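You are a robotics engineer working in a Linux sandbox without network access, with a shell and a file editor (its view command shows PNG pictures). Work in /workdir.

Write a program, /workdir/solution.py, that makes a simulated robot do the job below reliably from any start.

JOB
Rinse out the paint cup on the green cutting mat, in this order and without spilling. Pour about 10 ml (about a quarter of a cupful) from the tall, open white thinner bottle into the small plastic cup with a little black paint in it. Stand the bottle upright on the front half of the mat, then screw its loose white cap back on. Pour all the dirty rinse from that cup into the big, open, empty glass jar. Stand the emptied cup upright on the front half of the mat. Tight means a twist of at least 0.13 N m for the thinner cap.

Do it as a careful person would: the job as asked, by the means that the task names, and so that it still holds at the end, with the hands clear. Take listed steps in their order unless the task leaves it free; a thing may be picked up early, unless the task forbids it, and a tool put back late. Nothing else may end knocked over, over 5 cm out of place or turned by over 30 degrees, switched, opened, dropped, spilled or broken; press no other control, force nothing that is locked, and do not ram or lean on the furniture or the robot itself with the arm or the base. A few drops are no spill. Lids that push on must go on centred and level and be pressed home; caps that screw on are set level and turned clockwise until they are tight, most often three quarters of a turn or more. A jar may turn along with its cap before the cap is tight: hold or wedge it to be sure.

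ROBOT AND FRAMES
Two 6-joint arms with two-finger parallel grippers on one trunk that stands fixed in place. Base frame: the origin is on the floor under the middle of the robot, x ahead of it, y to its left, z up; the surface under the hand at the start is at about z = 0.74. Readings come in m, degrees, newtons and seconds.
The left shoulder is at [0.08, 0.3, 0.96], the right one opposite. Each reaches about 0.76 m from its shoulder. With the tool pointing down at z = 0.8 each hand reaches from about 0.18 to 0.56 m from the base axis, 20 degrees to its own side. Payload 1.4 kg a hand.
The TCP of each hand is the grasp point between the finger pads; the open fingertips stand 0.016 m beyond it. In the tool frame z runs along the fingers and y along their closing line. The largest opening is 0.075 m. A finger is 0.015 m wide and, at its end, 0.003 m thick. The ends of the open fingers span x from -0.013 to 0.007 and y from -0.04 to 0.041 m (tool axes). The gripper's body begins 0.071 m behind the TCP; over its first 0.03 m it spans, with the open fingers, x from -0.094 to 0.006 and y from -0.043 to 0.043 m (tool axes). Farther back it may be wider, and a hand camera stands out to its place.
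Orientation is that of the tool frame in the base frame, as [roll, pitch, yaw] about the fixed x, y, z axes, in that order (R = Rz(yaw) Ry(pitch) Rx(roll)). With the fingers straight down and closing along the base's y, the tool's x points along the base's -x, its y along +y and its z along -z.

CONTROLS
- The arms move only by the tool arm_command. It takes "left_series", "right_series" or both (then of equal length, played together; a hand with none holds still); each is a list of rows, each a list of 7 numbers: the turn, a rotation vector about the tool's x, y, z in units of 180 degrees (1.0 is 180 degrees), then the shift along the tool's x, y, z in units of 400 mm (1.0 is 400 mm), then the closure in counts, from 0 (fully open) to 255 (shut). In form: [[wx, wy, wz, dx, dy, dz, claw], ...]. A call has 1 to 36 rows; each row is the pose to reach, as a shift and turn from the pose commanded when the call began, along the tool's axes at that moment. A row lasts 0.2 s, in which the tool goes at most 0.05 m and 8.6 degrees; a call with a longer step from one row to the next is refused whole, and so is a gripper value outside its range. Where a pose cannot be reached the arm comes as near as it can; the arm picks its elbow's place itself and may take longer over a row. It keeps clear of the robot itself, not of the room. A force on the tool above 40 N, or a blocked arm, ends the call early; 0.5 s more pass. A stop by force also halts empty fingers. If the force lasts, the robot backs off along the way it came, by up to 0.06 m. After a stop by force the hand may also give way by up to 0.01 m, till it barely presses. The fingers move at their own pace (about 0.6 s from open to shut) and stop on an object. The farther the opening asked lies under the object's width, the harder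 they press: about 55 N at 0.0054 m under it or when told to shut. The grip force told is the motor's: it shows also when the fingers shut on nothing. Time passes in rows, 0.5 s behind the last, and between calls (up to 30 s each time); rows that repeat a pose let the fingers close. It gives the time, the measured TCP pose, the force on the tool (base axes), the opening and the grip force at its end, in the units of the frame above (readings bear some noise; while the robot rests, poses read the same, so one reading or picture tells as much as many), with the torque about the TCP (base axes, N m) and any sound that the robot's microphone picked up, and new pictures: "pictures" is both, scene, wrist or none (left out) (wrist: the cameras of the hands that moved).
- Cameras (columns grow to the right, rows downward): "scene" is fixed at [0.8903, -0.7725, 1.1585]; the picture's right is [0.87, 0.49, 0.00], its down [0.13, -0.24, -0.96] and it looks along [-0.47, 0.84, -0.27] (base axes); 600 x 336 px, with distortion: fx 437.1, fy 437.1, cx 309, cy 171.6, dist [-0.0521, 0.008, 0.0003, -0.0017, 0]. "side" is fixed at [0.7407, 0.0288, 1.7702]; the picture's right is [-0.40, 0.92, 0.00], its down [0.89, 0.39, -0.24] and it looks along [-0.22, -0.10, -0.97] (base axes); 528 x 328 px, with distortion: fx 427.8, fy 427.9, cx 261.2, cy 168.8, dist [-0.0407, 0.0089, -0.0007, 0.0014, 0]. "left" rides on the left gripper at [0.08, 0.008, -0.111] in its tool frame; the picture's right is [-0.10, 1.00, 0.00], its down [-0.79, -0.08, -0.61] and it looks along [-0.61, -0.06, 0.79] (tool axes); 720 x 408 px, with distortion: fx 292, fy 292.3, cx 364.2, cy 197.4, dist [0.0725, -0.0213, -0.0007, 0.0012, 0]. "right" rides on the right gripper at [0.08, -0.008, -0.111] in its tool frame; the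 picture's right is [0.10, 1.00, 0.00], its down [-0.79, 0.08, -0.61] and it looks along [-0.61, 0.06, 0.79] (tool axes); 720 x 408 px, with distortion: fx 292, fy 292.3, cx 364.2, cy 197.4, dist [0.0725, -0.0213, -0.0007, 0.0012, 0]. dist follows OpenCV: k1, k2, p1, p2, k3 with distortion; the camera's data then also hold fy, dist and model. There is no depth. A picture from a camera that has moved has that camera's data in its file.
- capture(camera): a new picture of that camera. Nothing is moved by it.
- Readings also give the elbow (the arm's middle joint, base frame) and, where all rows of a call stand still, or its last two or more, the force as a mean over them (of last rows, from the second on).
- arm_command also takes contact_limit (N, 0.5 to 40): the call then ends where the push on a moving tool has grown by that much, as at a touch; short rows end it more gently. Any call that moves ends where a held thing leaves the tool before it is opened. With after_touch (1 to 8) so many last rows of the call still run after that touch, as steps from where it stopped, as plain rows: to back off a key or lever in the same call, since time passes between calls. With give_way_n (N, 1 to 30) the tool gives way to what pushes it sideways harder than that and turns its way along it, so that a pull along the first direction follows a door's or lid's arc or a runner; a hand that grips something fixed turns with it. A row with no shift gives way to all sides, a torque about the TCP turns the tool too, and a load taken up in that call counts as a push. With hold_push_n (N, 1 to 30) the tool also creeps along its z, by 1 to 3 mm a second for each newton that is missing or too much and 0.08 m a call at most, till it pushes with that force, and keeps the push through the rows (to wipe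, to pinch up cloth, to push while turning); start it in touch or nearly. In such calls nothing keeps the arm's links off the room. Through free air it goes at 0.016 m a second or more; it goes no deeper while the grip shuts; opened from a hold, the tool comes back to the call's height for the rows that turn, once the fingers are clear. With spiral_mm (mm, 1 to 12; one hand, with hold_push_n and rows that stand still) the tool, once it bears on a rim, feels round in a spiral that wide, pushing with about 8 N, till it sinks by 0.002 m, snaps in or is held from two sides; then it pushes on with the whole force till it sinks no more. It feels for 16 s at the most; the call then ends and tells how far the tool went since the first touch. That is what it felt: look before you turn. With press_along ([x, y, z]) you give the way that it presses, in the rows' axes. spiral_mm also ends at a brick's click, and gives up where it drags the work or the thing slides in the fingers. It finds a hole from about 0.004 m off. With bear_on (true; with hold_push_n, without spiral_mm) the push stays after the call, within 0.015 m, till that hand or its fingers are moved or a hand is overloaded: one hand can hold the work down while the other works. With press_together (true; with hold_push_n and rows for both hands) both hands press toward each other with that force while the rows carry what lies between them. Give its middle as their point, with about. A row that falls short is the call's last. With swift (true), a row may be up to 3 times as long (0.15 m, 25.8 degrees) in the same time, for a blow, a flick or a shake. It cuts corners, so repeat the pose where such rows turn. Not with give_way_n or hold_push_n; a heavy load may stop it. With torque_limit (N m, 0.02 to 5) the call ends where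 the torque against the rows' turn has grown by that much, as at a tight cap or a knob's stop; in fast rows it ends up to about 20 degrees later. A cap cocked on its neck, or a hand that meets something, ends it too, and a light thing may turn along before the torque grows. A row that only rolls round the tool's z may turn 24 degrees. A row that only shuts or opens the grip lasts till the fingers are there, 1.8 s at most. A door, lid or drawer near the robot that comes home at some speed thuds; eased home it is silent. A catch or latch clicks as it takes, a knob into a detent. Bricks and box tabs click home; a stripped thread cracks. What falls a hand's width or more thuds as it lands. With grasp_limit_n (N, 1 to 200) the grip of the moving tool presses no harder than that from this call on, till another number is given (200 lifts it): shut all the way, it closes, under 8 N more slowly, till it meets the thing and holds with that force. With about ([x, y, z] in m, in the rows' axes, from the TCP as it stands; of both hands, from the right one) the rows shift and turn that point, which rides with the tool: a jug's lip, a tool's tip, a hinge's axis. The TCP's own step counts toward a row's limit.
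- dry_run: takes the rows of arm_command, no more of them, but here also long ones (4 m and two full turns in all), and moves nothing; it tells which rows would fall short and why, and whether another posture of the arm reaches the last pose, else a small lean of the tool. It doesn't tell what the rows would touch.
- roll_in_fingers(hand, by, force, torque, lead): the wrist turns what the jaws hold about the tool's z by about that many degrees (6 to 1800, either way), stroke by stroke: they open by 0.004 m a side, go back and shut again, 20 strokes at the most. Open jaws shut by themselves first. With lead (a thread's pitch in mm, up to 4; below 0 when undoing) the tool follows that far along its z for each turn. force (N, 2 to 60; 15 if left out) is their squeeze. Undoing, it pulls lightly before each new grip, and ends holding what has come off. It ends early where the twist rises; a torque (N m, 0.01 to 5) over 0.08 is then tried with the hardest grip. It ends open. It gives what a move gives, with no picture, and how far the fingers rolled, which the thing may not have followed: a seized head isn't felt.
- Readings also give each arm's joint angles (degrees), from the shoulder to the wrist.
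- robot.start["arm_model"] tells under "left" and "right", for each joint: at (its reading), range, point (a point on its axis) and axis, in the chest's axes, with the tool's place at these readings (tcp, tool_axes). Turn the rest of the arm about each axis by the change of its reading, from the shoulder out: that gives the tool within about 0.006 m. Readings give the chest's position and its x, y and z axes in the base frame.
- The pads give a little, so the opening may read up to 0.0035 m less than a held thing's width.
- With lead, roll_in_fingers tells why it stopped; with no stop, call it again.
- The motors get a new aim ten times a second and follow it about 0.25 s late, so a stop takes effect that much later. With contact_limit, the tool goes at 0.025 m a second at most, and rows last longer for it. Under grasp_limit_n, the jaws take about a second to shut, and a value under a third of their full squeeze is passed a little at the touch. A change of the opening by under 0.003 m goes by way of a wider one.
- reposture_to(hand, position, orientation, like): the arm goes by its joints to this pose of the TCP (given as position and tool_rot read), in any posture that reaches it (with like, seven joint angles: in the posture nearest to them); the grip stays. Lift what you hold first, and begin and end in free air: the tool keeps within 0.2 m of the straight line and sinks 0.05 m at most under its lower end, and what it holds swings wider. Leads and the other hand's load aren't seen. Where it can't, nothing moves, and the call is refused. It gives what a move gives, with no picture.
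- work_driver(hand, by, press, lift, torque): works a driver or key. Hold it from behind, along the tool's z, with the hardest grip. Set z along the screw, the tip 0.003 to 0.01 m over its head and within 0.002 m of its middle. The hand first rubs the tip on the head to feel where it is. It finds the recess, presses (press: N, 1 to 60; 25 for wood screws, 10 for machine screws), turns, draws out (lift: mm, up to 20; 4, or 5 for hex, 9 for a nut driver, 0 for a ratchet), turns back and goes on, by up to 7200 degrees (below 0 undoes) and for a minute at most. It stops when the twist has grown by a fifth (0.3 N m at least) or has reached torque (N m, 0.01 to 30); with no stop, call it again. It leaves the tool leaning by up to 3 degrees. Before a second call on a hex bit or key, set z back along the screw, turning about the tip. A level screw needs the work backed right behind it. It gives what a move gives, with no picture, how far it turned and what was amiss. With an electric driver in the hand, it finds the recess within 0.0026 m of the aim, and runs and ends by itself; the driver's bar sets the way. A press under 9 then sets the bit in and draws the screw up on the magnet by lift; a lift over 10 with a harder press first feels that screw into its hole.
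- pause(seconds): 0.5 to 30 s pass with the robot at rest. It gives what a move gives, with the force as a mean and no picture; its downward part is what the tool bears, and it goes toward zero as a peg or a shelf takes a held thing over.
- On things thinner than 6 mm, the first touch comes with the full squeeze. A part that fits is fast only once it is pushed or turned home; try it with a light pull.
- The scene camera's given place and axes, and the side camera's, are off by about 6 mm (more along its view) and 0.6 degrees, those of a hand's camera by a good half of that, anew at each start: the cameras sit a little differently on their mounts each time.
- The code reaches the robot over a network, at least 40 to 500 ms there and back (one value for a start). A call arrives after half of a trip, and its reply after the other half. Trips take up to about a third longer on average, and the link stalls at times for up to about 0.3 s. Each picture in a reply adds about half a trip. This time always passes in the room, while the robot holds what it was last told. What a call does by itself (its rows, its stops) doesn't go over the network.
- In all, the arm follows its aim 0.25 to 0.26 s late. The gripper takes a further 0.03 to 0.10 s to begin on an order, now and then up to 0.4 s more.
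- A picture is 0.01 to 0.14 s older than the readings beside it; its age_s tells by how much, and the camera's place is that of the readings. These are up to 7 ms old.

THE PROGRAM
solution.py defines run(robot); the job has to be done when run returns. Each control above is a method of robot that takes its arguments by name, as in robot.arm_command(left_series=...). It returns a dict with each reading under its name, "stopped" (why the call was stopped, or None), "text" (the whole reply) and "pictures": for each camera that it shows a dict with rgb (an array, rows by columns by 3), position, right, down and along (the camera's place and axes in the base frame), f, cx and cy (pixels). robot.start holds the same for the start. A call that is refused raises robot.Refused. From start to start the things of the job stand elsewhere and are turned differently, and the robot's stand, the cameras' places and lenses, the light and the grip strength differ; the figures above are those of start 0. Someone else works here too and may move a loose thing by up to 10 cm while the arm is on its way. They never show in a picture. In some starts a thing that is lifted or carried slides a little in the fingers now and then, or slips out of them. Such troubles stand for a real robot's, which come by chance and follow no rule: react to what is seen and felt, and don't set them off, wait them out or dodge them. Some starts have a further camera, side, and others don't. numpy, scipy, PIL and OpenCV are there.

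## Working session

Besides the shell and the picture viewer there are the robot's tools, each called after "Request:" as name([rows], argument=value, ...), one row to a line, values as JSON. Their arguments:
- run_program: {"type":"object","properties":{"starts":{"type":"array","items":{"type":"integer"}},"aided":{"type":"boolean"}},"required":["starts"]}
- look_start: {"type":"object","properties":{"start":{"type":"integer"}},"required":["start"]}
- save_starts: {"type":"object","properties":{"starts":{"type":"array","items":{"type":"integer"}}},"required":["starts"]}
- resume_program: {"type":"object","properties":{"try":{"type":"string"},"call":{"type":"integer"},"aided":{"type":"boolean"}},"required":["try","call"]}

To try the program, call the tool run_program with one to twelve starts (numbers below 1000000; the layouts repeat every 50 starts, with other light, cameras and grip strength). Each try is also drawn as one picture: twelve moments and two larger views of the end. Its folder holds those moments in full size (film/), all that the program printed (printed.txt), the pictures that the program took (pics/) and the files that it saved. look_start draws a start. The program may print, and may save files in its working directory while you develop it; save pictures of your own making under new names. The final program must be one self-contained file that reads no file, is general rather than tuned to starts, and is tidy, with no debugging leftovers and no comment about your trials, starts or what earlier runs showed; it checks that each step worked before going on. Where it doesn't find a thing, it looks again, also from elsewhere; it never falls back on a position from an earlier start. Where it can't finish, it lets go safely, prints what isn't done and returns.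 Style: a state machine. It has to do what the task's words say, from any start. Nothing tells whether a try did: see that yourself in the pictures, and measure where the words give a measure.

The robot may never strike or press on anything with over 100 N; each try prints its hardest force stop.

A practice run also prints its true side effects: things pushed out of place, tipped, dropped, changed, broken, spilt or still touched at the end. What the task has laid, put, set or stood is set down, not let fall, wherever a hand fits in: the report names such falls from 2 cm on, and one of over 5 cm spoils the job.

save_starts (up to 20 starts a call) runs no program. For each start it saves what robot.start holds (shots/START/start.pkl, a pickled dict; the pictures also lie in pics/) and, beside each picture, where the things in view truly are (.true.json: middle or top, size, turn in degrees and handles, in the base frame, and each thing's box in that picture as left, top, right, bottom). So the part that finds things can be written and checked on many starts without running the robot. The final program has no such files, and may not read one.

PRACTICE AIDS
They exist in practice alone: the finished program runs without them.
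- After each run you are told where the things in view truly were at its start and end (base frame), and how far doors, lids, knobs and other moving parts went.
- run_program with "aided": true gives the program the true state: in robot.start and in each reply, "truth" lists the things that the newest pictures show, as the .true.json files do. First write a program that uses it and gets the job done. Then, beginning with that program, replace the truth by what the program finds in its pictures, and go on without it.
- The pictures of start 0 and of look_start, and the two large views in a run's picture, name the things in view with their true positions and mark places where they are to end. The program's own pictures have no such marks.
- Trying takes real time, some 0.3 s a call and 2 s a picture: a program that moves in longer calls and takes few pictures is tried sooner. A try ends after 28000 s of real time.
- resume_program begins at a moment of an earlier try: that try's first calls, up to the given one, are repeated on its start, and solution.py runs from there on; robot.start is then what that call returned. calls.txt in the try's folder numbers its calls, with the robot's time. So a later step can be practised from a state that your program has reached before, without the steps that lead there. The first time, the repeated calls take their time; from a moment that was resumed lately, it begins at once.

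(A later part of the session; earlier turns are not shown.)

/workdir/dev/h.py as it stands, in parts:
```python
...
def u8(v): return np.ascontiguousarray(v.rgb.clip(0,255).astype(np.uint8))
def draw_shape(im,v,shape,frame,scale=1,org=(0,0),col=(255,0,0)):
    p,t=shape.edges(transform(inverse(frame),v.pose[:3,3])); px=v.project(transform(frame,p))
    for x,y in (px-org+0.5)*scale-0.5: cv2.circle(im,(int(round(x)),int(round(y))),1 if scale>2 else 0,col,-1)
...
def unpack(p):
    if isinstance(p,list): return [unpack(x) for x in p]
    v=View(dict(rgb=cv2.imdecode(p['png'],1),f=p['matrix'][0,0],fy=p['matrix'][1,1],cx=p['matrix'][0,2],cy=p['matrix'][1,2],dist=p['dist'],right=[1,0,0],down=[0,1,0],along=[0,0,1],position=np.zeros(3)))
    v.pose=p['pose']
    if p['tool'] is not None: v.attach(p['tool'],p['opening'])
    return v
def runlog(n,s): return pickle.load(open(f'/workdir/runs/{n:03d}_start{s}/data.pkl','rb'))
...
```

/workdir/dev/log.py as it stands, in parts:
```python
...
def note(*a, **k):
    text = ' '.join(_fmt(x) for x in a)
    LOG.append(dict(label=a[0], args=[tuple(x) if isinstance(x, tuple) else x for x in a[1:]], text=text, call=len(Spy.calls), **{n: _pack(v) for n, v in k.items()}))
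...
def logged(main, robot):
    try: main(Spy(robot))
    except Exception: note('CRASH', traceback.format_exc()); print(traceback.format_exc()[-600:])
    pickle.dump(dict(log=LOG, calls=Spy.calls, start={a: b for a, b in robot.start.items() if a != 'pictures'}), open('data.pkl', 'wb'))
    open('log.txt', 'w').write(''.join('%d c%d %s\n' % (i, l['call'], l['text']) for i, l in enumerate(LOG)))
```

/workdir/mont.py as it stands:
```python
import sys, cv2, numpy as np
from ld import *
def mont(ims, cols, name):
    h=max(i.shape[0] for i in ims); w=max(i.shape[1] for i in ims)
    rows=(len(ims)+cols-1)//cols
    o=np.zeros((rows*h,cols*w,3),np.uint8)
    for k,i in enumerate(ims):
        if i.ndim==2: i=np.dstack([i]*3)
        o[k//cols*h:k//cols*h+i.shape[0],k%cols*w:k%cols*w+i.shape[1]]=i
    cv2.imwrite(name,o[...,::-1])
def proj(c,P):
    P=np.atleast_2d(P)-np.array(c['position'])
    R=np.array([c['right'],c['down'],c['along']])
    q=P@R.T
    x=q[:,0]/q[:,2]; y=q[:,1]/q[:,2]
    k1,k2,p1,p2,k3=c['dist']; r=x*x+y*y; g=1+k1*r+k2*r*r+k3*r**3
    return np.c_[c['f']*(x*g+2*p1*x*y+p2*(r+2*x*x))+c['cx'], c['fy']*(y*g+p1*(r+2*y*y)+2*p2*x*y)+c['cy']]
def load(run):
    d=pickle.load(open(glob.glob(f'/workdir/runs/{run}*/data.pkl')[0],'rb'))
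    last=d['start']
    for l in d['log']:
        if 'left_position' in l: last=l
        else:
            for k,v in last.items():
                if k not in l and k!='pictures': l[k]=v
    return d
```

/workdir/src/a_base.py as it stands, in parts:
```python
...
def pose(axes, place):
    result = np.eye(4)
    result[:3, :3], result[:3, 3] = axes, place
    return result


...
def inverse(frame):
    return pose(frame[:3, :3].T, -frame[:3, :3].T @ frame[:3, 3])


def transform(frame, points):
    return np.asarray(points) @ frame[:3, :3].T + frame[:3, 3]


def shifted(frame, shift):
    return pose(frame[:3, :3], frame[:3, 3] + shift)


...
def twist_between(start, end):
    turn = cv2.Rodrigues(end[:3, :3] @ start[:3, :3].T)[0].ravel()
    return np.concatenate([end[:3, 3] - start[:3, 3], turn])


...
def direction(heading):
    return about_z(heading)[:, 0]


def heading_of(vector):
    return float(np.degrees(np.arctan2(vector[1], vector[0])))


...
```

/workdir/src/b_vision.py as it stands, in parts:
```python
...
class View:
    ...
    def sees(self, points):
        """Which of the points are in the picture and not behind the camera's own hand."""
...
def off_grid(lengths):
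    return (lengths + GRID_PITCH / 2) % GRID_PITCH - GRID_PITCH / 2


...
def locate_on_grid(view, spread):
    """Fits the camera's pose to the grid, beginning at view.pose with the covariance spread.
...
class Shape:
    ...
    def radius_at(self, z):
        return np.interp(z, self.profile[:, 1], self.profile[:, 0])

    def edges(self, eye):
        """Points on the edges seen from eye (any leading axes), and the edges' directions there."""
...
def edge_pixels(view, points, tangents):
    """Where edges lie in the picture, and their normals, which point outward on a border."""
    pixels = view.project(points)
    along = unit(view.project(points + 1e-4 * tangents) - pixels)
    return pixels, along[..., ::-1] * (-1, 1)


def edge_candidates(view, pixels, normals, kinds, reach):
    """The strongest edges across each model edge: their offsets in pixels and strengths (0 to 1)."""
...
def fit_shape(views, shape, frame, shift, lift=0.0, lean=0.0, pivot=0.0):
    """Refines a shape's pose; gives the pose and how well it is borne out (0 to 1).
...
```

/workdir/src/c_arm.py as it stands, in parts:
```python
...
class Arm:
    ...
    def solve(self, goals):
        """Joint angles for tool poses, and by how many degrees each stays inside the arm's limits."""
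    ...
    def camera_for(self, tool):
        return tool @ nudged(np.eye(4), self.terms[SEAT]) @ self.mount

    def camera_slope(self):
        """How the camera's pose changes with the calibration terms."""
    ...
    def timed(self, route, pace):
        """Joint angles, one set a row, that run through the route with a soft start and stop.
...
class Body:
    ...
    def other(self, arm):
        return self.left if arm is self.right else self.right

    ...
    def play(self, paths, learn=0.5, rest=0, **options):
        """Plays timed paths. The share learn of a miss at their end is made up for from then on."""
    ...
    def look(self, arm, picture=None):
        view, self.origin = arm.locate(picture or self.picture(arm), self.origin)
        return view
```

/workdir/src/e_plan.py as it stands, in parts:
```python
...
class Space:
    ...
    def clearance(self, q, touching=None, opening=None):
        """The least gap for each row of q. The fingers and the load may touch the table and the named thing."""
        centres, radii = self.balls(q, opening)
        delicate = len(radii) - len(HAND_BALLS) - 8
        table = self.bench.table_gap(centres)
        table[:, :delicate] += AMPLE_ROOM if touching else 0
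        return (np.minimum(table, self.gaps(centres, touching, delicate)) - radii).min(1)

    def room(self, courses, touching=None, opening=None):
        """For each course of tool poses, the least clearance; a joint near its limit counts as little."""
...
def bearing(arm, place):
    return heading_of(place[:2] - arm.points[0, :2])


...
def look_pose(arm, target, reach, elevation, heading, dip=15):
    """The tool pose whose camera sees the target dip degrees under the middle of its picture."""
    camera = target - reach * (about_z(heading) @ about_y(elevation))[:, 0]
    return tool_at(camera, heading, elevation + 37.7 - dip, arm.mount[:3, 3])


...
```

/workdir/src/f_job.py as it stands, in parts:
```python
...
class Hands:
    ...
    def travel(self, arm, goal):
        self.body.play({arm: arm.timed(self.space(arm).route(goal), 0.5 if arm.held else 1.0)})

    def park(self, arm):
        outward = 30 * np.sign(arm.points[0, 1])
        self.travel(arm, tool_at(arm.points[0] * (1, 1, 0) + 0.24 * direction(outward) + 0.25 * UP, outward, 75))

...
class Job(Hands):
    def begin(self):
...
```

```bash
cd /workdir && cat > dev/k2.py <<'E'
from h import *
for s,rng in ((3,range(154,165)),(2,range(164,184))):
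    d=runlog(10,s)
    for i in rng:
        n,k,r=d['calls'][i]
        if n!='capture': print(s,i,len(k['right_series']),k['right_series'][0][6],r['right_gripper_width'],r['right_gripper_force'],r['right_position'],r['right_tool_rot'],r['right_ft_torque'][2],r['left_tool_rot'][2],r['left_position'])
ims=[]
for s in (0,2,3):
    d=runlog(10,s)
    for i,l in enumerate(d['log']):
        if l['label']=='level' and i%6==3:
            v=unpack(l['view']); f,sup=fit_shape([v],BOTTLE,l['bottle'],0.004,0.004,0.5,0.1)
            print(s,i,round(sup,2),((transform(f,0.15*UP)-transform(l['bottle'],0.15*UP))*1000).round(1),v.pose[:3,3].round(3))
    ims.append(u8(v)); draw_shape(ims[-1],v,BOTTLE,f); ims[-1]=ims[-1][::-1,::-1]
l=[l for l in runlog(10,3)['log'] if l['label']=='stroke'][-1]; v=unpack(l['view']); ims.append(u8(v)[::-1,::-1])
mont(ims,2,'/workdir/v/a.png')
E
rm -f v/a.png; cd dev && python3 k2.py
```

```text
3 154 2 255 0.0292 16.5 [0.4563, -0.2378, 0.9388] [179.0, 39.9, -127.9] -0.05 152.6 [0.4556, -0.2319, 0.7958]
3 155 9 255 0.0292 16.4 [0.456, -0.235, 0.9405] [177.3, 41.0, -158.5] 0.07 152.3 [0.4555, -0.2319, 0.7958]
3 156 9 255 0.0292 16.9 [0.4566, -0.2329, 0.9405] [175.5, 41.0, 170.5] 0.27 152.6 [0.4555, -0.232, 0.7957]
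3 158 3 255 0.0292 16.3 [0.4571, -0.2329, 0.9413] [175.7, 41.1, 170.6] 0.22 152.7 [0.4555, -0.232, 0.7958]
3 159 2 102 0.0452 0.0 [0.4553, -0.232, 0.9411] [175.5, 40.7, 169.9] 0.03 152.7 [0.4555, -0.232, 0.7958]
3 160 12 102 0.0452 0.1 [0.455, -0.237, 0.9385] [179.3, 39.5, -127.9] -0.07 152.6 [0.4555, -0.2321, 0.7958]
3 161 1 102 0.0452 0.0 [0.455, -0.237, 0.9387] [179.3, 39.7, -127.6] -0.04 152.6 [0.4555, -0.2321, 0.7958]
3 162 2 255 0.0289 16.7 [0.4565, -0.2373, 0.9388] [179.0, 39.7, -127.8] -0.05 152.6 [0.4555, -0.2321, 0.7958]
3 163 9 255 0.0255 14.6 [0.4606, -0.2331, 0.9417] [177.6, 42.1, -158.0] 0.14 151.0 [0.4551, -0.2328, 0.7959]
3 164 9 255 0.0 45.9 [0.4681, -0.2349, 0.9465] [174.8, 43.2, 172.4] -0.06 150.1 [0.4543, -0.2336, 0.7965]
2 164 2 255 0.0296 17.6 [0.4579, -0.3017, 0.9224] [176.3, 30.3, -120.0] -0.02 147.3 [0.4479, -0.306, 0.8136]
2 165 9 255 0.0296 17.0 [0.4573, -0.3011, 0.921] [177.4, 30.1, -149.2] 0.05 147.0 [0.4478, -0.306, 0.8136]
2 166 9 255 0.0296 17.3 [0.4571, -0.3006, 0.92] [179.2, 30.0, -177.5] 0.3 147.4 [0.4479, -0.306, 0.8135]
2 168 4 255 0.0296 16.5 [0.4573, -0.3004, 0.9204] [179.2, 30.2, -177.8] 0.32 147.5 [0.4479, -0.3061, 0.8136]
2 169 2 102 0.0449 0.1 [0.455, -0.2989, 0.9195] [178.8, 29.7, -178.9] 0.09 147.5 [0.4479, -0.3061, 0.8136]
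2 170 12 102 0.0449 0.1 [0.4561, -0.301, 0.9216] [176.2, 30.1, -119.9] -0.05 147.5 [0.4479, -0.3061, 0.8136]
2 171 1 102 0.0449 0.0 [0.456, -0.3013, 0.9219] [176.0, 30.1, -120.3] -0.03 147.5 [0.4479, -0.3061, 0.8136]
2 172 2 255 0.0293 17.1 [0.4578, -0.3015, 0.9222] [175.9, 30.2, -120.2] 0.01 147.5 [0.4479, -0.306, 0.8136]
2 173 9 255 0.0296 18.8 [0.4617, -0.3, 0.9201] [178.8, 30.3, -146.1] 0.53 146.1 [0.4474, -0.3071, 0.8135]
2 174 9 255 0.0285 17.3 [0.4646, -0.3022, 0.9196] [180.0, 31.2, -176.5] 0.42 144.4 [0.4467, -0.3082, 0.814]
2 176 5 255 0.0285 17.6 [0.4646, -0.3022, 0.9199] [-179.9, 31.2, -176.5] 0.45 144.9 [0.4466, -0.3083, 0.814]
2 177 2 102 0.0445 0.0 [0.4566, -0.3003, 0.9179] [178.9, 29.4, -178.8] 0.05 146.4 [0.4468, -0.308, 0.8139]
2 178 12 102 0.0445 0.1 [0.4576, -0.3018, 0.9206] [176.0, 30.2, -120.5] -0.03 146.7 [0.4468, -0.308, 0.8139]
2 179 1 102 0.0445 0.1 [0.4574, -0.3018, 0.9223] [176.1, 30.2, -120.1] -0.05 146.8 [0.4468, -0.3079, 0.8139]
2 180 2 255 0.0293 16.8 [0.4573, -0.3019, 0.923] [176.1, 30.2, -120.0] -0.04 146.9 [0.4468, -0.3079, 0.8139]
2 181 9 255 0.0293 17.6 [0.461, -0.3009, 0.9205] [178.8, 30.7, -146.3] 0.51 145.4 [0.4466, -0.3084, 0.8138]
2 182 9 255 0.0254 15.9 [0.4669, -0.3032, 0.9207] [179.9, 32.0, -177.9] 0.26 143.7 [0.4456, -0.309, 0.8139]
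0 15 0.6 [ 0.7  2.7 -1.1] [ 0.487 -0.106  0.158]
0 21 0.38 [ 0.4 -0.5  2.6] [ 0.487 -0.105  0.158]
0 27 0.5 [ 0.6 -1.2  1.9] [ 0.487 -0.105  0.158]
0 33 0.5 [-0.6  0.8  2.8] [ 0.487 -0.105  0.158]
2 15 0.32 [ 0.4  0.4 -2. ] [ 0.309 -0.102  0.244]
2 21 0.26 [ 0.2 -0.8  1.1] [ 0.309 -0.102  0.244]
2 27 0.19 [2.1 0.9 5.9] [ 0.309 -0.102  0.244]
2 33 0.27 [-0.4 -2.   0.7] [ 0.309 -0.101  0.244]
2 39 0.21 [-3.7 -2.  -1.3] [ 0.309 -0.101  0.244]
3 15 0.41 [ 0.9  0.8 -0.7] [ 0.31  -0.065  0.203]
3 21 0.31 [-0.5 -2.7 -1.7] [ 0.309 -0.065  0.203]
3 27 0.23 [-0.9 -2.  -0.3] [ 0.309 -0.065  0.203]
3 33 0.22 [-0.3 -0.9 -0.9] [ 0.309 -0.064  0.203]
```

View /workdir/v/a.png

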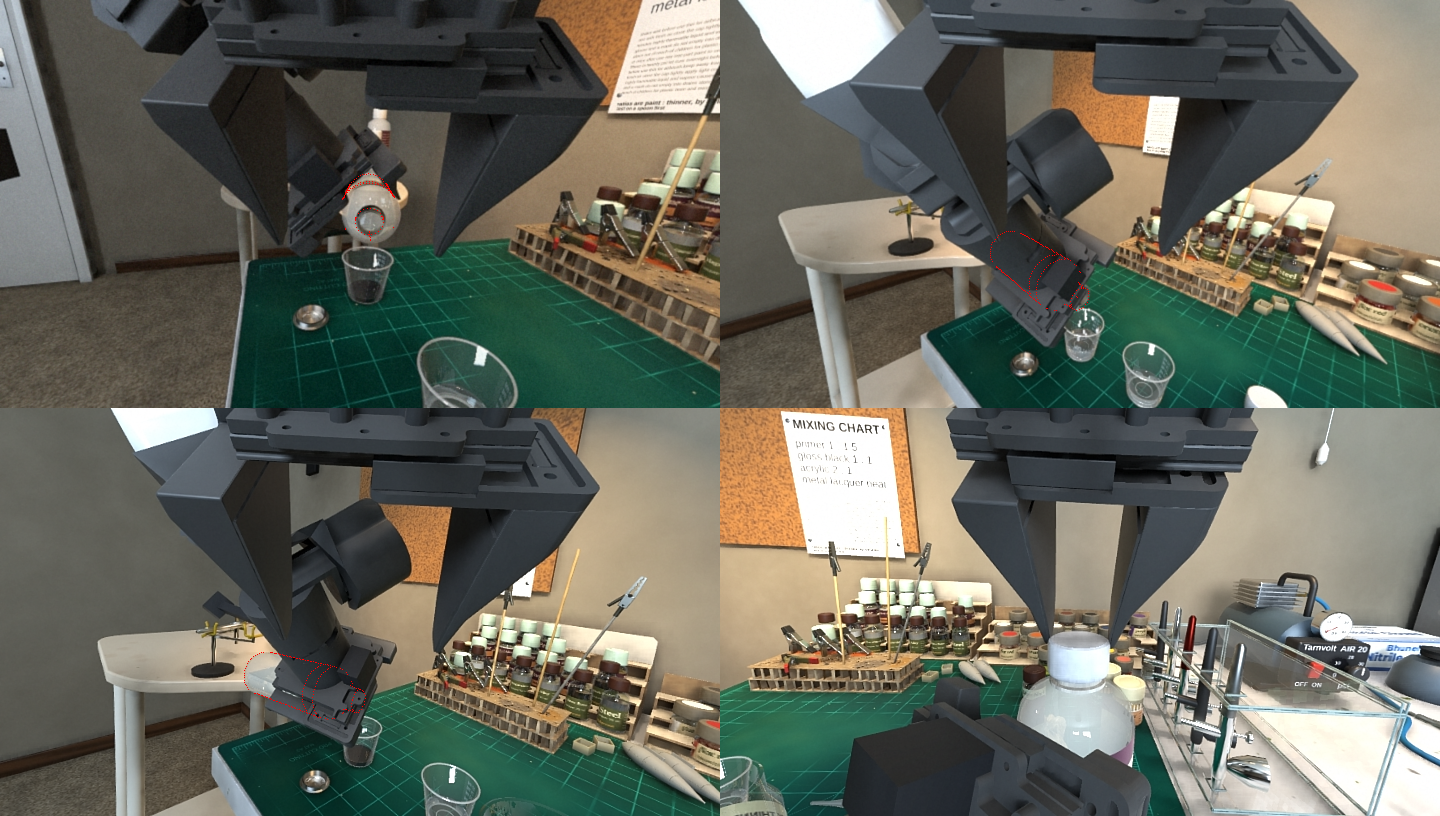

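```bash
cd /workdir && cat > dev/k3.py <<'E'
from h import *
def level(view, frame, dbg=None):
    levels = np.arange(0.001, 0.03, 0.0002)
    radii = CUP.radius_at(levels) - 0.0009
    middle=frame[:3,3]
    behind = heading_of(middle - view.pose[:3, 3])
    wall = np.array([direction(behind + aside) for aside in range(-60, 61, 3)])
    points = middle + radii[:, None, None] * wall + levels[:, None, None] * UP
    crossing = points + (view.pose[:3,3]-points)*((CUP.height-points[...,2:])/(view.pose[2,3]-points[...,2:]))
    usable = np.abs(np.linalg.norm((crossing-middle)[...,:2],axis=-1)-0.0225)>0.004
    pale = view.at(view.pale, points)
    usable &= view.at(view.smooth, points)[...,0]<170
    low=np.percentile(pale[usable],15)
    votes=(np.clip((pale-low)/(1-low),0,1)-0.6)*usable
    k=np.cumsum(votes.sum(1)).argmax()
    if dbg is not None:
        a=view.at(view.smooth,points); b=np.dstack([np.clip((pale-0.3)/0.7,0,1)*255]*3); b[~usable]*=(1,0.4,0.4); b[k,::2]=(0,0,255)
        dbg.append(cv2.resize(np.hstack([a*1.5,b]).clip(0,255).astype(np.uint8)[::-1],(220,200),interpolation=0))
    return float(np.pi * (radii[:k] ** 2).sum() * 200),low
ims=[]
for s,idx in ((2,[15,16,37,38,39,40,41]),(3,[15,33,34,35,36,37,38]),(0,[15,32,33,34,35,36,37])):
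    d=runlog(10,s)
    print(s,[round(level(unpack(l['view']),l['frame'])[0],1) for l in d['log'] if l['label']=='level'])
    for i in idx:
        l=d['log'][i]; ml,low=level(unpack(l['view']),l['frame'],ims); cv2.putText(ims[-1],f'{s}:{i} {ml:.1f} {low:.2f}',(2,14),0,0.5,(255,255,0))
mont(ims,7,'/workdir/v/a.png')
E
rm -f v/a.png; cd dev && python3 k3.py
```

```text
2 [3.3, 3.3, 4.1, 3.6, 3.8, 4.1, 4.0, 4.0, 4.3, 4.6, 3.8, 3.0, 3.6, 3.5, 3.6, 3.3, 3.3, 3.6, 3.6, 3.0, 2.9, 6.3, 7.5, 9.8, 12.5, 14.7, 15.1]
3 [2.9, 2.9, 2.9, 2.7, 2.7, 2.5, 2.7, 2.7, 2.9, 2.9, 2.5, 2.5, 2.5, 2.5, 2.5, 2.7, 2.5, 2.7, 2.5, 2.5, 3.3, 4.3, 2.9, 1.0, 13.5]
0 [2.4, 2.1, 2.2, 2.5, 2.1, 1.6, 2.1, 1.8, 1.9, 2.1, 1.8, 2.1, 1.9, 2.1, 2.1, 2.2, 2.2, 2.5, 2.1, 2.2, 4.8, 8.7, 9.1]
```

View /workdir/v/a.png

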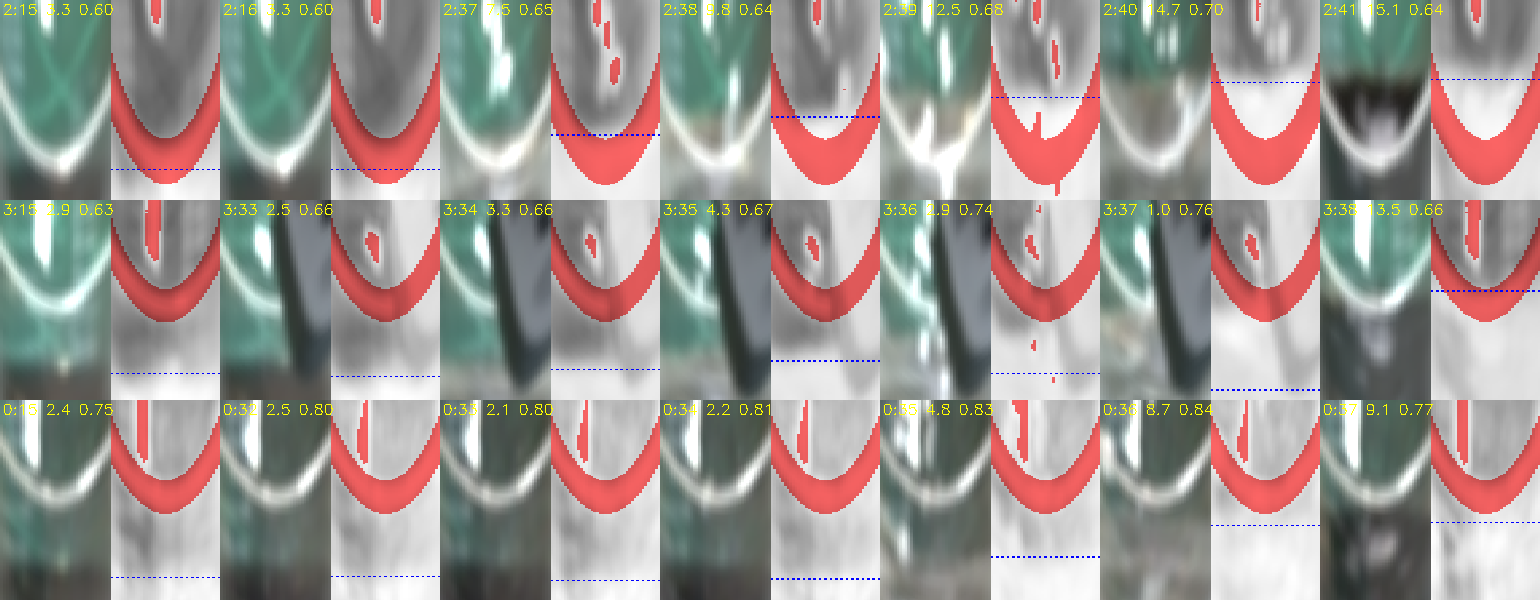

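```bash
cd /workdir && cat >> dev/h.py <<'E'
def draw_support(v,shape,frame):
    im=u8(v); p,t=shape.edges(transform(inverse(frame),v.pose[:3,3])); p,t=transform(frame,p),t@frame[:3,:3].T
    seen=v.sees(p); px,nr=edge_pixels(v,p[seen],t[seen]); o,s=edge_candidates(v,px,nr,shape.kinds[seen],4); sup=(s*np.exp(-0.5*o**2)).max(1)
    for (x,y),q in zip(px,sup): cv2.circle(im,(int(round(x)),int(round(y))),1,(0,255,0) if q>0.5 else (255,255,0) if q>0.25 else (255,0,0),-1)
    return im
def label(im,text):
    im=np.ascontiguousarray(im); cv2.putText(im,text,(2,14),0,0.5,(0,0,0),3); cv2.putText(im,text,(2,14),0,0.5,(255,255,0)); return im
E
cat > dev/k4.py <<'E'
from h import *
ims=[]
for s,idx in ((0,[4,8,39,45]),(3,[40,43,55,62]),(2,[48,60,65,69])):
    d=runlog(10,s)
    for i in idx:
        l=d['log'][i]; v=unpack(l['view']); v=v[-1] if isinstance(v,list) else v
        ims.append(label(draw_support(v,BOTTLE,l['frame'])[::-1,::-1][:,170:550],f'{s}:{i} '+l['text'][:28]))
mont(ims,4,'/workdir/v/a.png')
d=runlog(10,0)
for i in range(68,80):
    n,k,r=d['calls'][i]
    if n!='capture': print(i,len(k['left_series']),(np.array(k['left_series'][-1])*[180,180,180,400,400,400,1]).round(1),r['left_position'],r['left_tool_rot'],r['left_joint angles'],r['left_force'])
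E
rm -f v/a.png; cd dev && python3 k4.py
```

```text
68 3 [  0.   -0.    0.   12.4   0.6  15.6 255. ] [0.497, -0.2981, 0.8837] [-179.7, 73.0, 125.9] [53.7, 74.3, 0.0, 37.6, -4.9, 89.2, -0.1] [-6.3, 9.7, -1.8]
70 5 [ -0.1   2.2   0.3  15.1   1.1   4.9 255. ] [0.4992, -0.2995, 0.8709] [-179.6, 71.3, 126.0] [53.6, 78.5, 0.0, 30.5, -0.2, 89.2, -0.1] [-7.9, 9.7, -0.3]
71 6 [  0.1   0.8   0.1   9.2  -0.6   0.5 255. ] [0.5002, -0.3012, 0.8704] [-179.6, 72.5, 125.9] [53.6, 78.5, 0.0, 31.6, -2.6, 89.1, -0.1] [-0.7, 2.1, 0.0]
72 8 [ -0.1   0.5   0.1   0.9  -0.2  -0.7 255. ] [0.499, -0.3005, 0.8707] [-179.9, 72.0, 125.6] [53.7, 78.0, 0.0, 32.0, -2.1, 89.2, -0.2] [5.0, -6.9, -0.6]
73 8 [  0.    0.6  -0.1   2.3   0.6  -0.1 255. ] [0.4992, -0.2992, 0.8708] [-179.9, 71.1, 125.6] [53.6, 78.3, 0.0, 30.8, -0.2, 89.1, -0.3] [5.0, -6.1, 0.5]
74 6 [ -0.    0.4  -0.3   4.1  -0.8   0.3 255. ] [0.4998, -0.3006, 0.8705] [-179.7, 71.6, 125.7] [53.6, 78.9, 0.0, 30.0, -0.5, 89.1, -0.2] [2.0, -3.0, -1.2]
75 10 [ -0.1   0.6  -0.1  11.   -0.2   1.6 255. ] [0.4994, -0.3021, 0.8699] [-179.5, 72.9, 126.0] [53.7, 78.3, 0.0, 32.5, -3.6, 89.3, -0.1] [5.4, -8.3, 0.7]
76 10 [  0.1   2.8   0.   20.5   0.9   0.7 255. ] [0.4997, -0.3014, 0.8686] [-179.0, 72.3, 126.6] [53.7, 78.5, 0.0, 31.9, -2.7, 89.3, 0.1] [-2.2, 2.0, 2.8]
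77 2 [0. 0. 0. 0. 0. 0. 0.] [0.4996, -0.3018, 0.8702] [-178.8, 72.5, 126.9] [53.7, 78.4, 0.0, 31.9, -2.8, 89.3, 0.2] [-0.2, 0.7, -0.5]
78 18 [ -0.1  -3.   -0.3 -12.5  -4.  -80.2   0. ] [0.4496, -0.2341, 0.8628] [-178.5, 74.1, 127.3] [53.7, 54.3, 0.0, 84.1, -32.4, 89.4, 0.3] [3.2, -5.6, -2.1]
```

View /workdir/v/a.png

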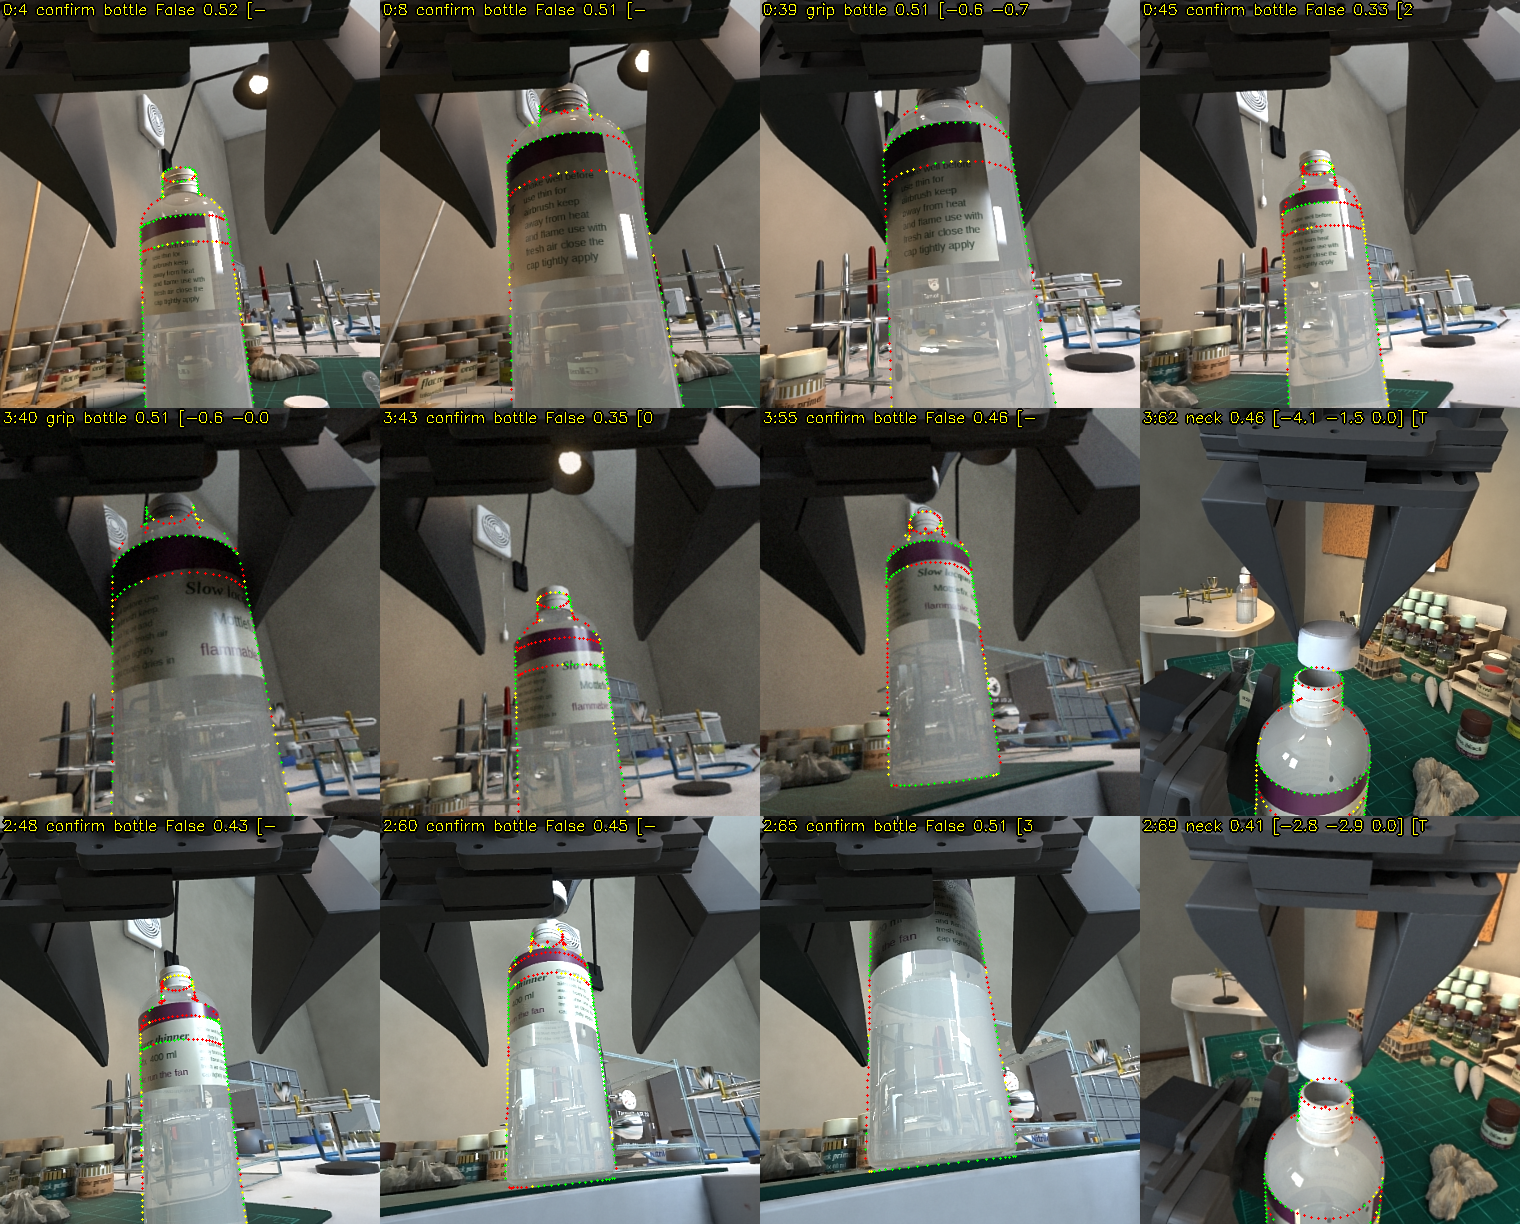

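```bash
cd /workdir && cat > dev/e6.py <<'E'
def main(robot):
    j = Job(robot); j.begin(); body=j.body
    rng=np.random.default_rng(1)
    low,high=j.bench.low,j.bench.high
    for arm in body.arms:
        j.park(body.other(arm))
        n=0
        while n<13:
            target=np.array([rng.uniform(low[0]+0.08,low[0]+0.2),rng.uniform(low[1]+0.1,high[1]-0.1),0])
            tool=look_pose(arm,target,rng.uniform(0.2,0.33),rng.choice([17,22,30,45,60]),bearing(arm,target)+rng.uniform(-45,45),rng.uniform(15,26))
            space=j.space(arm)
            if space.room([[tool]])[0]<0.0249: continue
            q=arm.solve(tool)[0][0]; s=rng.choice([-1,1],6)*np.radians(2.0)
            if space.clearance(np.array([q+s,q-s])).min()<0.02: continue
            try: j.travel(arm,tool)
            except Setback: continue
            for sign in (1,-1):
                body.play({arm:arm.timed(np.array([q+sign*s,q]),0.25)},rest=1)
                v=body.look(arm)
                note('cal',arm.side,v.on_grid,view=v,reading=arm.reading.copy(),sliding=-sign*np.sign(s),mount=arm.mount,origin=body.origin,terms=arm.terms.copy())
                if not v.on_grid: break
            n+=1 if v.on_grid else 0.3
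def run(robot): logged(main, robot)
E
cat src/[a-f]_*.py dev/log.py dev/e6.py > solution.py
```

```text
(no output)
```

Request:
run_program(starts=[0,2,3])

```text
start 0: the program ran to its end; ended at 260 s after 134 calls; force stops 0; side effects: none; picture: runs/012_start0/film.png
truly, at the start (base frame, m): thinner bottle middle [0.692, -0.011, 0.831], turned 61.0 degrees; paint cup middle [0.568, 0.123, 0.761], turned -71.0 degrees; green cutting mat top [0.59, -0.1, 0.742], turned -90.0 degrees; waste jar middle [0.512, -0.113, 0.788], turned 138.0 degrees; spare airbrush middle [0.566, 0.452, 0.829], turned -68.0 degrees; spare airbrush holder middle [0.567, 0.438, 0.793], turned -90.0 degrees; spare airbrush middle [0.598, -0.418, 0.82], turned 162.0 degrees; pipette bulb middle [0.583, -0.202, 0.754], slid to -0.0 (shut 0.0, open 0.005); airbrush cup lid middle [0.514, 0.098, 0.745], turned -90.0 degrees; pipette middle [0.585, -0.143, 0.746], turned 88.0 degrees; spare airbrush middle [0.645, -0.418, 0.82], turned 162.0 degrees; bottle cap middle [0.672, 0.414, 0.868], turned -90.0 degrees; water bottle middle [0.672, 0.414, 0.807], turned -90.0 degrees; cotton wad middle [0.675, -0.256, 0.75]; spare airbrush middle [0.696, -0.418, 0.82], turned 162.0 degrees; airbrush holder middle [0.523, -0.596, 0.791], turned -90.0 degrees
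truly, at the end (base frame, m): thinner bottle middle [0.692, -0.011, 0.831], turned 61.0 degrees; paint cup middle [0.568, 0.123, 0.761], turned -71.0 degrees; green cutting mat top [0.59, -0.1, 0.742], turned -90.0 degrees; waste jar middle [0.512, -0.113, 0.788], turned 138.0 degrees; pipette middle [0.585, -0.143, 0.746], turned 88.0 degrees; pipette bulb middle [0.583, -0.202, 0.754], slid to -0.0 (shut 0.0, open 0.005); thinner cup middle [0.576, -0.005, 0.761], turned -130.0 degrees; thinner cap middle [0.64, -0.09, 0.75], turned -90.0 degrees; airbrush cup lid middle [0.514, 0.098, 0.745], turned -90.0 degrees; cutting mat middle [0.687, -0.086, 0.741], turned -90.0 degrees; cotton wad middle [0.675, -0.256, 0.75]; spare airbrush middle [0.598, -0.418, 0.82], turned 162.0 degrees; spare airbrush middle [0.566, 0.452, 0.829], turned -68.0 degrees; spare airbrush holder middle [0.567, 0.438, 0.793], turned -90.0 degrees; paint cap middle [0.77, -0.23, 0.783], turned -90.0 degrees; spare airbrush middle [0.645, -0.418, 0.82], turned 162.0 degrees
truly, parts that move: pipette bulb slides from 0 (shut) to 5 (open) mm: -0 at the start, -0 to -0 on the way, -0 at the end; beige stick's clip lever turns from 0 (shut) to 20 (open) degrees: -0 at the start, -0 to -0 on the way, -0 at the end; silver stick's clip lever turns from 0 (shut) to 20 (open) degrees: -0 at the start, -0 to -0 on the way, -0 at the end; red clamp lever turns from 0 (shut) to 40 (open) degrees: -0 at the start, -0 to -0 on the way, -0 at the end; airbrush trigger slides from 0 (shut) to 4 (open) mm: -0 at the start, -0 to -0 on the way, -0 at the end; grey clamp lever turns from 0 (shut) to 40 (open) degrees: -0 at the start, -0 to -0 on the way, -0 at the end

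start 2: the program ran to its end; ended at 245 s after 134 calls; force stops 0; side effects: none; picture: runs/012_start2/film.png
truly, at the start (base frame, m): thinner bottle middle [0.647, -0.013, 0.831], turned 124.0 degrees; paint cup middle [0.521, 0.072, 0.761], turned -110.0 degrees; green cutting mat top [0.54, -0.1, 0.742], turned -90.0 degrees; waste jar middle [0.44, -0.138, 0.788], turned -179.0 degrees; spare airbrush middle [0.548, -0.418, 0.82], turned 162.0 degrees; spare airbrush middle [0.516, 0.452, 0.829], turned -68.0 degrees; spare airbrush holder middle [0.517, 0.438, 0.793], turned -90.0 degrees; pipette middle [0.535, -0.143, 0.746], turned 88.0 degrees; spare airbrush middle [0.595, -0.418, 0.82], turned 162.0 degrees; bottle cap middle [0.622, 0.414, 0.868], turned -90.0 degrees; airbrush cup lid middle [0.464, 0.098, 0.745], turned -90.0 degrees; water bottle middle [0.622, 0.414, 0.807], turned -90.0 degrees; cotton wad middle [0.625, -0.256, 0.75]; spare airbrush middle [0.646, -0.418, 0.82], turned 162.0 degrees; paint cap middle [0.677, -0.361, 0.788], turned -142.0 degrees; acrylic thinner bottle middle [0.65, 0.465, 0.827], turned -82.0 degrees
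truly, at the end (base frame, m): thinner bottle middle [0.647, -0.013, 0.831], turned 124.0 degrees; paint cup middle [0.521, 0.072, 0.761], turned -110.0 degrees; green cutting mat top [0.54, -0.1, 0.742], turned -90.0 degrees; waste jar middle [0.44, -0.138, 0.788], turned -179.0 degrees; pipette bulb middle [0.533, -0.202, 0.754], slid to -0.0 (shut 0.0, open 0.005); pipette middle [0.535, -0.143, 0.746], turned 88.0 degrees; spare airbrush middle [0.548, -0.418, 0.82], turned 162.0 degrees; cotton wad middle [0.625, -0.256, 0.75]; spare airbrush middle [0.595, -0.418, 0.82], turned 162.0 degrees; thinner cap middle [0.59, -0.09, 0.75], turned -90.0 degrees; spare airbrush middle [0.646, -0.418, 0.82], turned 162.0 degrees; paint cap middle [0.677, -0.361, 0.788], turned -142.0 degrees; primer jar middle [0.677, -0.361, 0.768], turned -142.0 degrees; thinner cup middle [0.526, -0.005, 0.761], turned -130.0 degrees; cutting mat middle [0.637, -0.086, 0.741], turned -90.0 degrees; paint cap middle [0.72, -0.23, 0.783], turned -90.0 degrees
truly, parts that move: pipette bulb slides from 0 (shut) to 5 (open) mm: -0 at the start, -0 to -0 on the way, -0 at the end; beige stick's clip lever turns from 0 (shut) to 20 (open) degrees: -0 at the start, -0 to -0 on the way, -0 at the end; red clamp lever turns from 0 (shut) to 40 (open) degrees: -0 at the start, -0 to -0 on the way, -0 at the end; airbrush trigger slides from 0 (shut) to 4 (open) mm: -0 at the start, -0 to -0 on the way, -0 at the end; grey clamp lever turns from 0 (shut) to 40 (open) degrees: -0 at the start, -0 to -0 on the way, -0 at the end; silver stick's clip lever turns from 0 (shut) to 20 (open) degrees: -0 at the start, -0 to -0 on the way, -0 at the end

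start 3: the program ran to its end; ended at 267 s after 140 calls; force stops 0; side effects: none; picture: runs/012_start3/film.png
truly, at the start (base frame, m): thinner bottle middle [0.655, 0.035, 0.831], turned -129.0 degrees; paint cup middle [0.525, 0.152, 0.761], turned -25.0 degrees; green cutting mat top [0.54, -0.05, 0.742], turned -90.0 degrees; waste jar middle [0.452, -0.038, 0.788], turned 85.0 degrees; spare airbrush middle [0.548, -0.368, 0.82], turned 162.0 degrees; airbrush cup lid middle [0.464, 0.148, 0.745], turned -90.0 degrees; spare airbrush middle [0.595, -0.368, 0.82], turned 162.0 degrees; spare airbrush middle [0.516, 0.502, 0.829], turned -68.0 degrees; spare airbrush holder middle [0.517, 0.488, 0.793], turned -90.0 degrees; spare airbrush middle [0.646, -0.368, 0.82], turned 162.0 degrees; pipette middle [0.535, -0.093, 0.746], turned 88.0 degrees; bottle cap middle [0.622, 0.464, 0.868], turned -90.0 degrees; airbrush middle [0.495, -0.558, 0.827], turned -76.0 degrees; cotton wad middle [0.625, -0.206, 0.75]; airbrush holder middle [0.473, -0.546, 0.791], turned -90.0 degrees; water bottle middle [0.622, 0.464, 0.807], turned -90.0 degrees
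truly, at the end (base frame, m): thinner bottle middle [0.655, 0.035, 0.831], turned -129.0 degrees; paint cup middle [0.525, 0.152, 0.761], turned -25.0 degrees; green cutting mat top [0.54, -0.05, 0.742], turned -90.0 degrees; waste jar middle [0.452, -0.038, 0.788], turned 85.0 degrees; pipette bulb middle [0.533, -0.152, 0.754], slid to -0.0 (shut 0.0, open 0.005); pipette middle [0.535, -0.093, 0.746], turned 88.0 degrees; cotton wad middle [0.625, -0.206, 0.75]; spare airbrush middle [0.548, -0.368, 0.82], turned 162.0 degrees; thinner cap middle [0.59, -0.04, 0.75], turned -90.0 degrees; spare airbrush middle [0.595, -0.368, 0.82], turned 162.0 degrees; paint cap middle [0.677, -0.311, 0.788], turned -142.0 degrees; paint cap middle [0.72, -0.18, 0.783], turned -90.0 degrees; spare airbrush middle [0.646, -0.368, 0.82], turned 162.0 degrees; primer jar middle [0.677, -0.311, 0.768], turned -142.0 degrees; cutting mat middle [0.637, -0.036, 0.741], turned -90.0 degrees; paint jar middle [0.72, -0.18, 0.765], turned -90.0 degrees
truly, parts that move: beige stick's clip lever turns from 0 (shut) to 20 (open) degrees: -0 at the start, -0 to -0 on the way, -0 at the end; pipette bulb slides from 0 (shut) to 5 (open) mm: -0 at the start, -0 to -0 on the way, -0 at the end; silver stick's clip lever turns from 0 (shut) to 20 (open) degrees: -0 at the start, -0 to -0 on the way, -0 at the end; red clamp lever turns from 0 (shut) to 40 (open) degrees: -0 at the start, -0 to -0 on the way, -0 at the end; grey clamp lever turns from 0 (shut) to 40 (open) degrees: -0 at the start, -0 to -0 on the way, -0 at the end; grey clamp lever turns from 0 (shut) to 40 (open) degrees: -0 at the start, -0 to -0 on the way, -0 at the end; grey clamp lever turns from 0 (shut) to 40 (open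) degrees: -0 at the start, -0 to -0 on the way, -0 at the end; grey clamp lever turns from 0 (shut) to 40 (open) degrees: -0 at the start, -0 to -0 on the way, -0 at the end
```

```bash
cd /workdir && cat > dev/k5.py <<'E'
from h import *
out=[]
for s in (0,2,3):
    d=runlog(12,s); st=pickle.load(open(f'/workdir/runs/007_start{s}/data.pkl','rb'))['start']
    for side in ('left','right'):
        arm=Arm(side,st); recs=[]
        for l in d['log']:
            if l['label']!='cal' or l['args'][0]!=side: continue
            v=unpack(l['view']); f=locate_on_grid(v,np.diag([0.002]*3+[0.008]*3)**2)
            if not f: continue
            cam,info,cr=f; cam=shifted(cam,[*off_grid(l['origin']-cr),0])
            recs.append(dict(cam=cam,info=info,reading=l['reading'],sliding=l['sliding'],mount=l['mount'],terms=l['terms']))
        out.append((s,side,recs)); print(s,side,len(recs))
        D=[]
        arm.mount=recs[0]['mount']; arm.terms=recs[-1]['terms']
        for a,b in zip(recs,recs[1:]):
            if np.all(a['sliding']==-b['sliding']) and np.abs(a['reading']-b['reading']).max()<0.03:
                e=[]
                for r in (a,b):
                    arm.reading=r['reading']; J=arm.camera_slope()[:,OFFSET]; e.append(np.linalg.solve(J,twist_between(arm.camera_for(arm.tool),r['cam'])))
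                D.append(np.degrees(e[0]-e[1])*a['sliding']/2)
        print(np.median(D,0).round(2),np.std(D,0).round(2),len(D))
        if s==2: print(np.round(D,2))
pickle.dump(out,open('/workdir/v/cal.pkl','wb'))
E
cd dev && python3 k5.py
```

```text
0 left 26
[-0.16 -0.06 -0.01 -0.01 -0.03 -0.03] [0.03 0.02 0.03 0.03 0.04 0.03] 13
0 right 26
[-0.14 -0.02 -0.04 -0.01 -0.05 -0.02] [0.02 0.04 0.07 0.06 0.03 0.02] 12
2 left 26
[-0.14 -0.05 -0.01 -0.01 -0.03 -0.03] [0.03 0.02 0.02 0.03 0.02 0.03] 13
[[-0.09 -0.07 -0.02 -0.02  0.02 -0.07]
 [-0.11 -0.05 -0.01 -0.02 -0.04 -0.02]
 [-0.17 -0.04 -0.01  0.02 -0.05 -0.03]
 [-0.15 -0.07  0.   -0.05 -0.03 -0.05]
 [-0.14 -0.04 -0.05 -0.07  0.01  0.01]
 [-0.09 -0.    0.03  0.01 -0.04  0.  ]
 [-0.18 -0.05  0.    0.02 -0.03 -0.03]
 [-0.16 -0.04 -0.03  0.03 -0.03 -0.05]
 [-0.14 -0.05 -0.02 -0.05  0.01 -0.05]
 [-0.16 -0.06 -0.01 -0.06  0.01 -0.04]
 [-0.12 -0.03  0.    0.   -0.06  0.03]
 [-0.14 -0.05 -0.   -0.01 -0.05 -0.01]
 [-0.14 -0.06 -0.01  0.02 -0.03 -0.01]]
2 right 26
[-0.14 -0.04 -0.   -0.01 -0.03 -0.02] [0.02 0.01 0.02 0.02 0.02 0.02] 11
[[-0.13 -0.02  0.01 -0.05 -0.05 -0.05]
 [-0.14 -0.04  0.02 -0.02 -0.04 -0.03]
 [-0.15 -0.05 -0.02  0.02 -0.01 -0.02]
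 [-0.11 -0.01 -0.   -0.    0.03 -0.02]
 [-0.15 -0.02 -0.   -0.01 -0.03 -0.02]
 [-0.12 -0.04 -0.   -0.02 -0.01 -0.03]
 [-0.14 -0.04 -0.03  0.   -0.05  0.  ]
 [-0.16 -0.05  0.02  0.01 -0.03  0.01]
 [-0.13 -0.06 -0.05  0.03 -0.04 -0.03]
 [-0.14 -0.04  0.   -0.03 -0.04 -0.01]
 [-0.12 -0.02 -0.   -0.02 -0.   -0.03]]
3 left 26
[-0.15 -0.04 -0.02 -0.03 -0.02 -0.05] [0.01 0.02 0.02 0.04 0.02 0.02] 13
3 right 26
[-0.17 -0.04 -0.02  0.02 -0.04 -0.03] [0.01 0.01 0.04 0.04 0.02 0.03] 12
```

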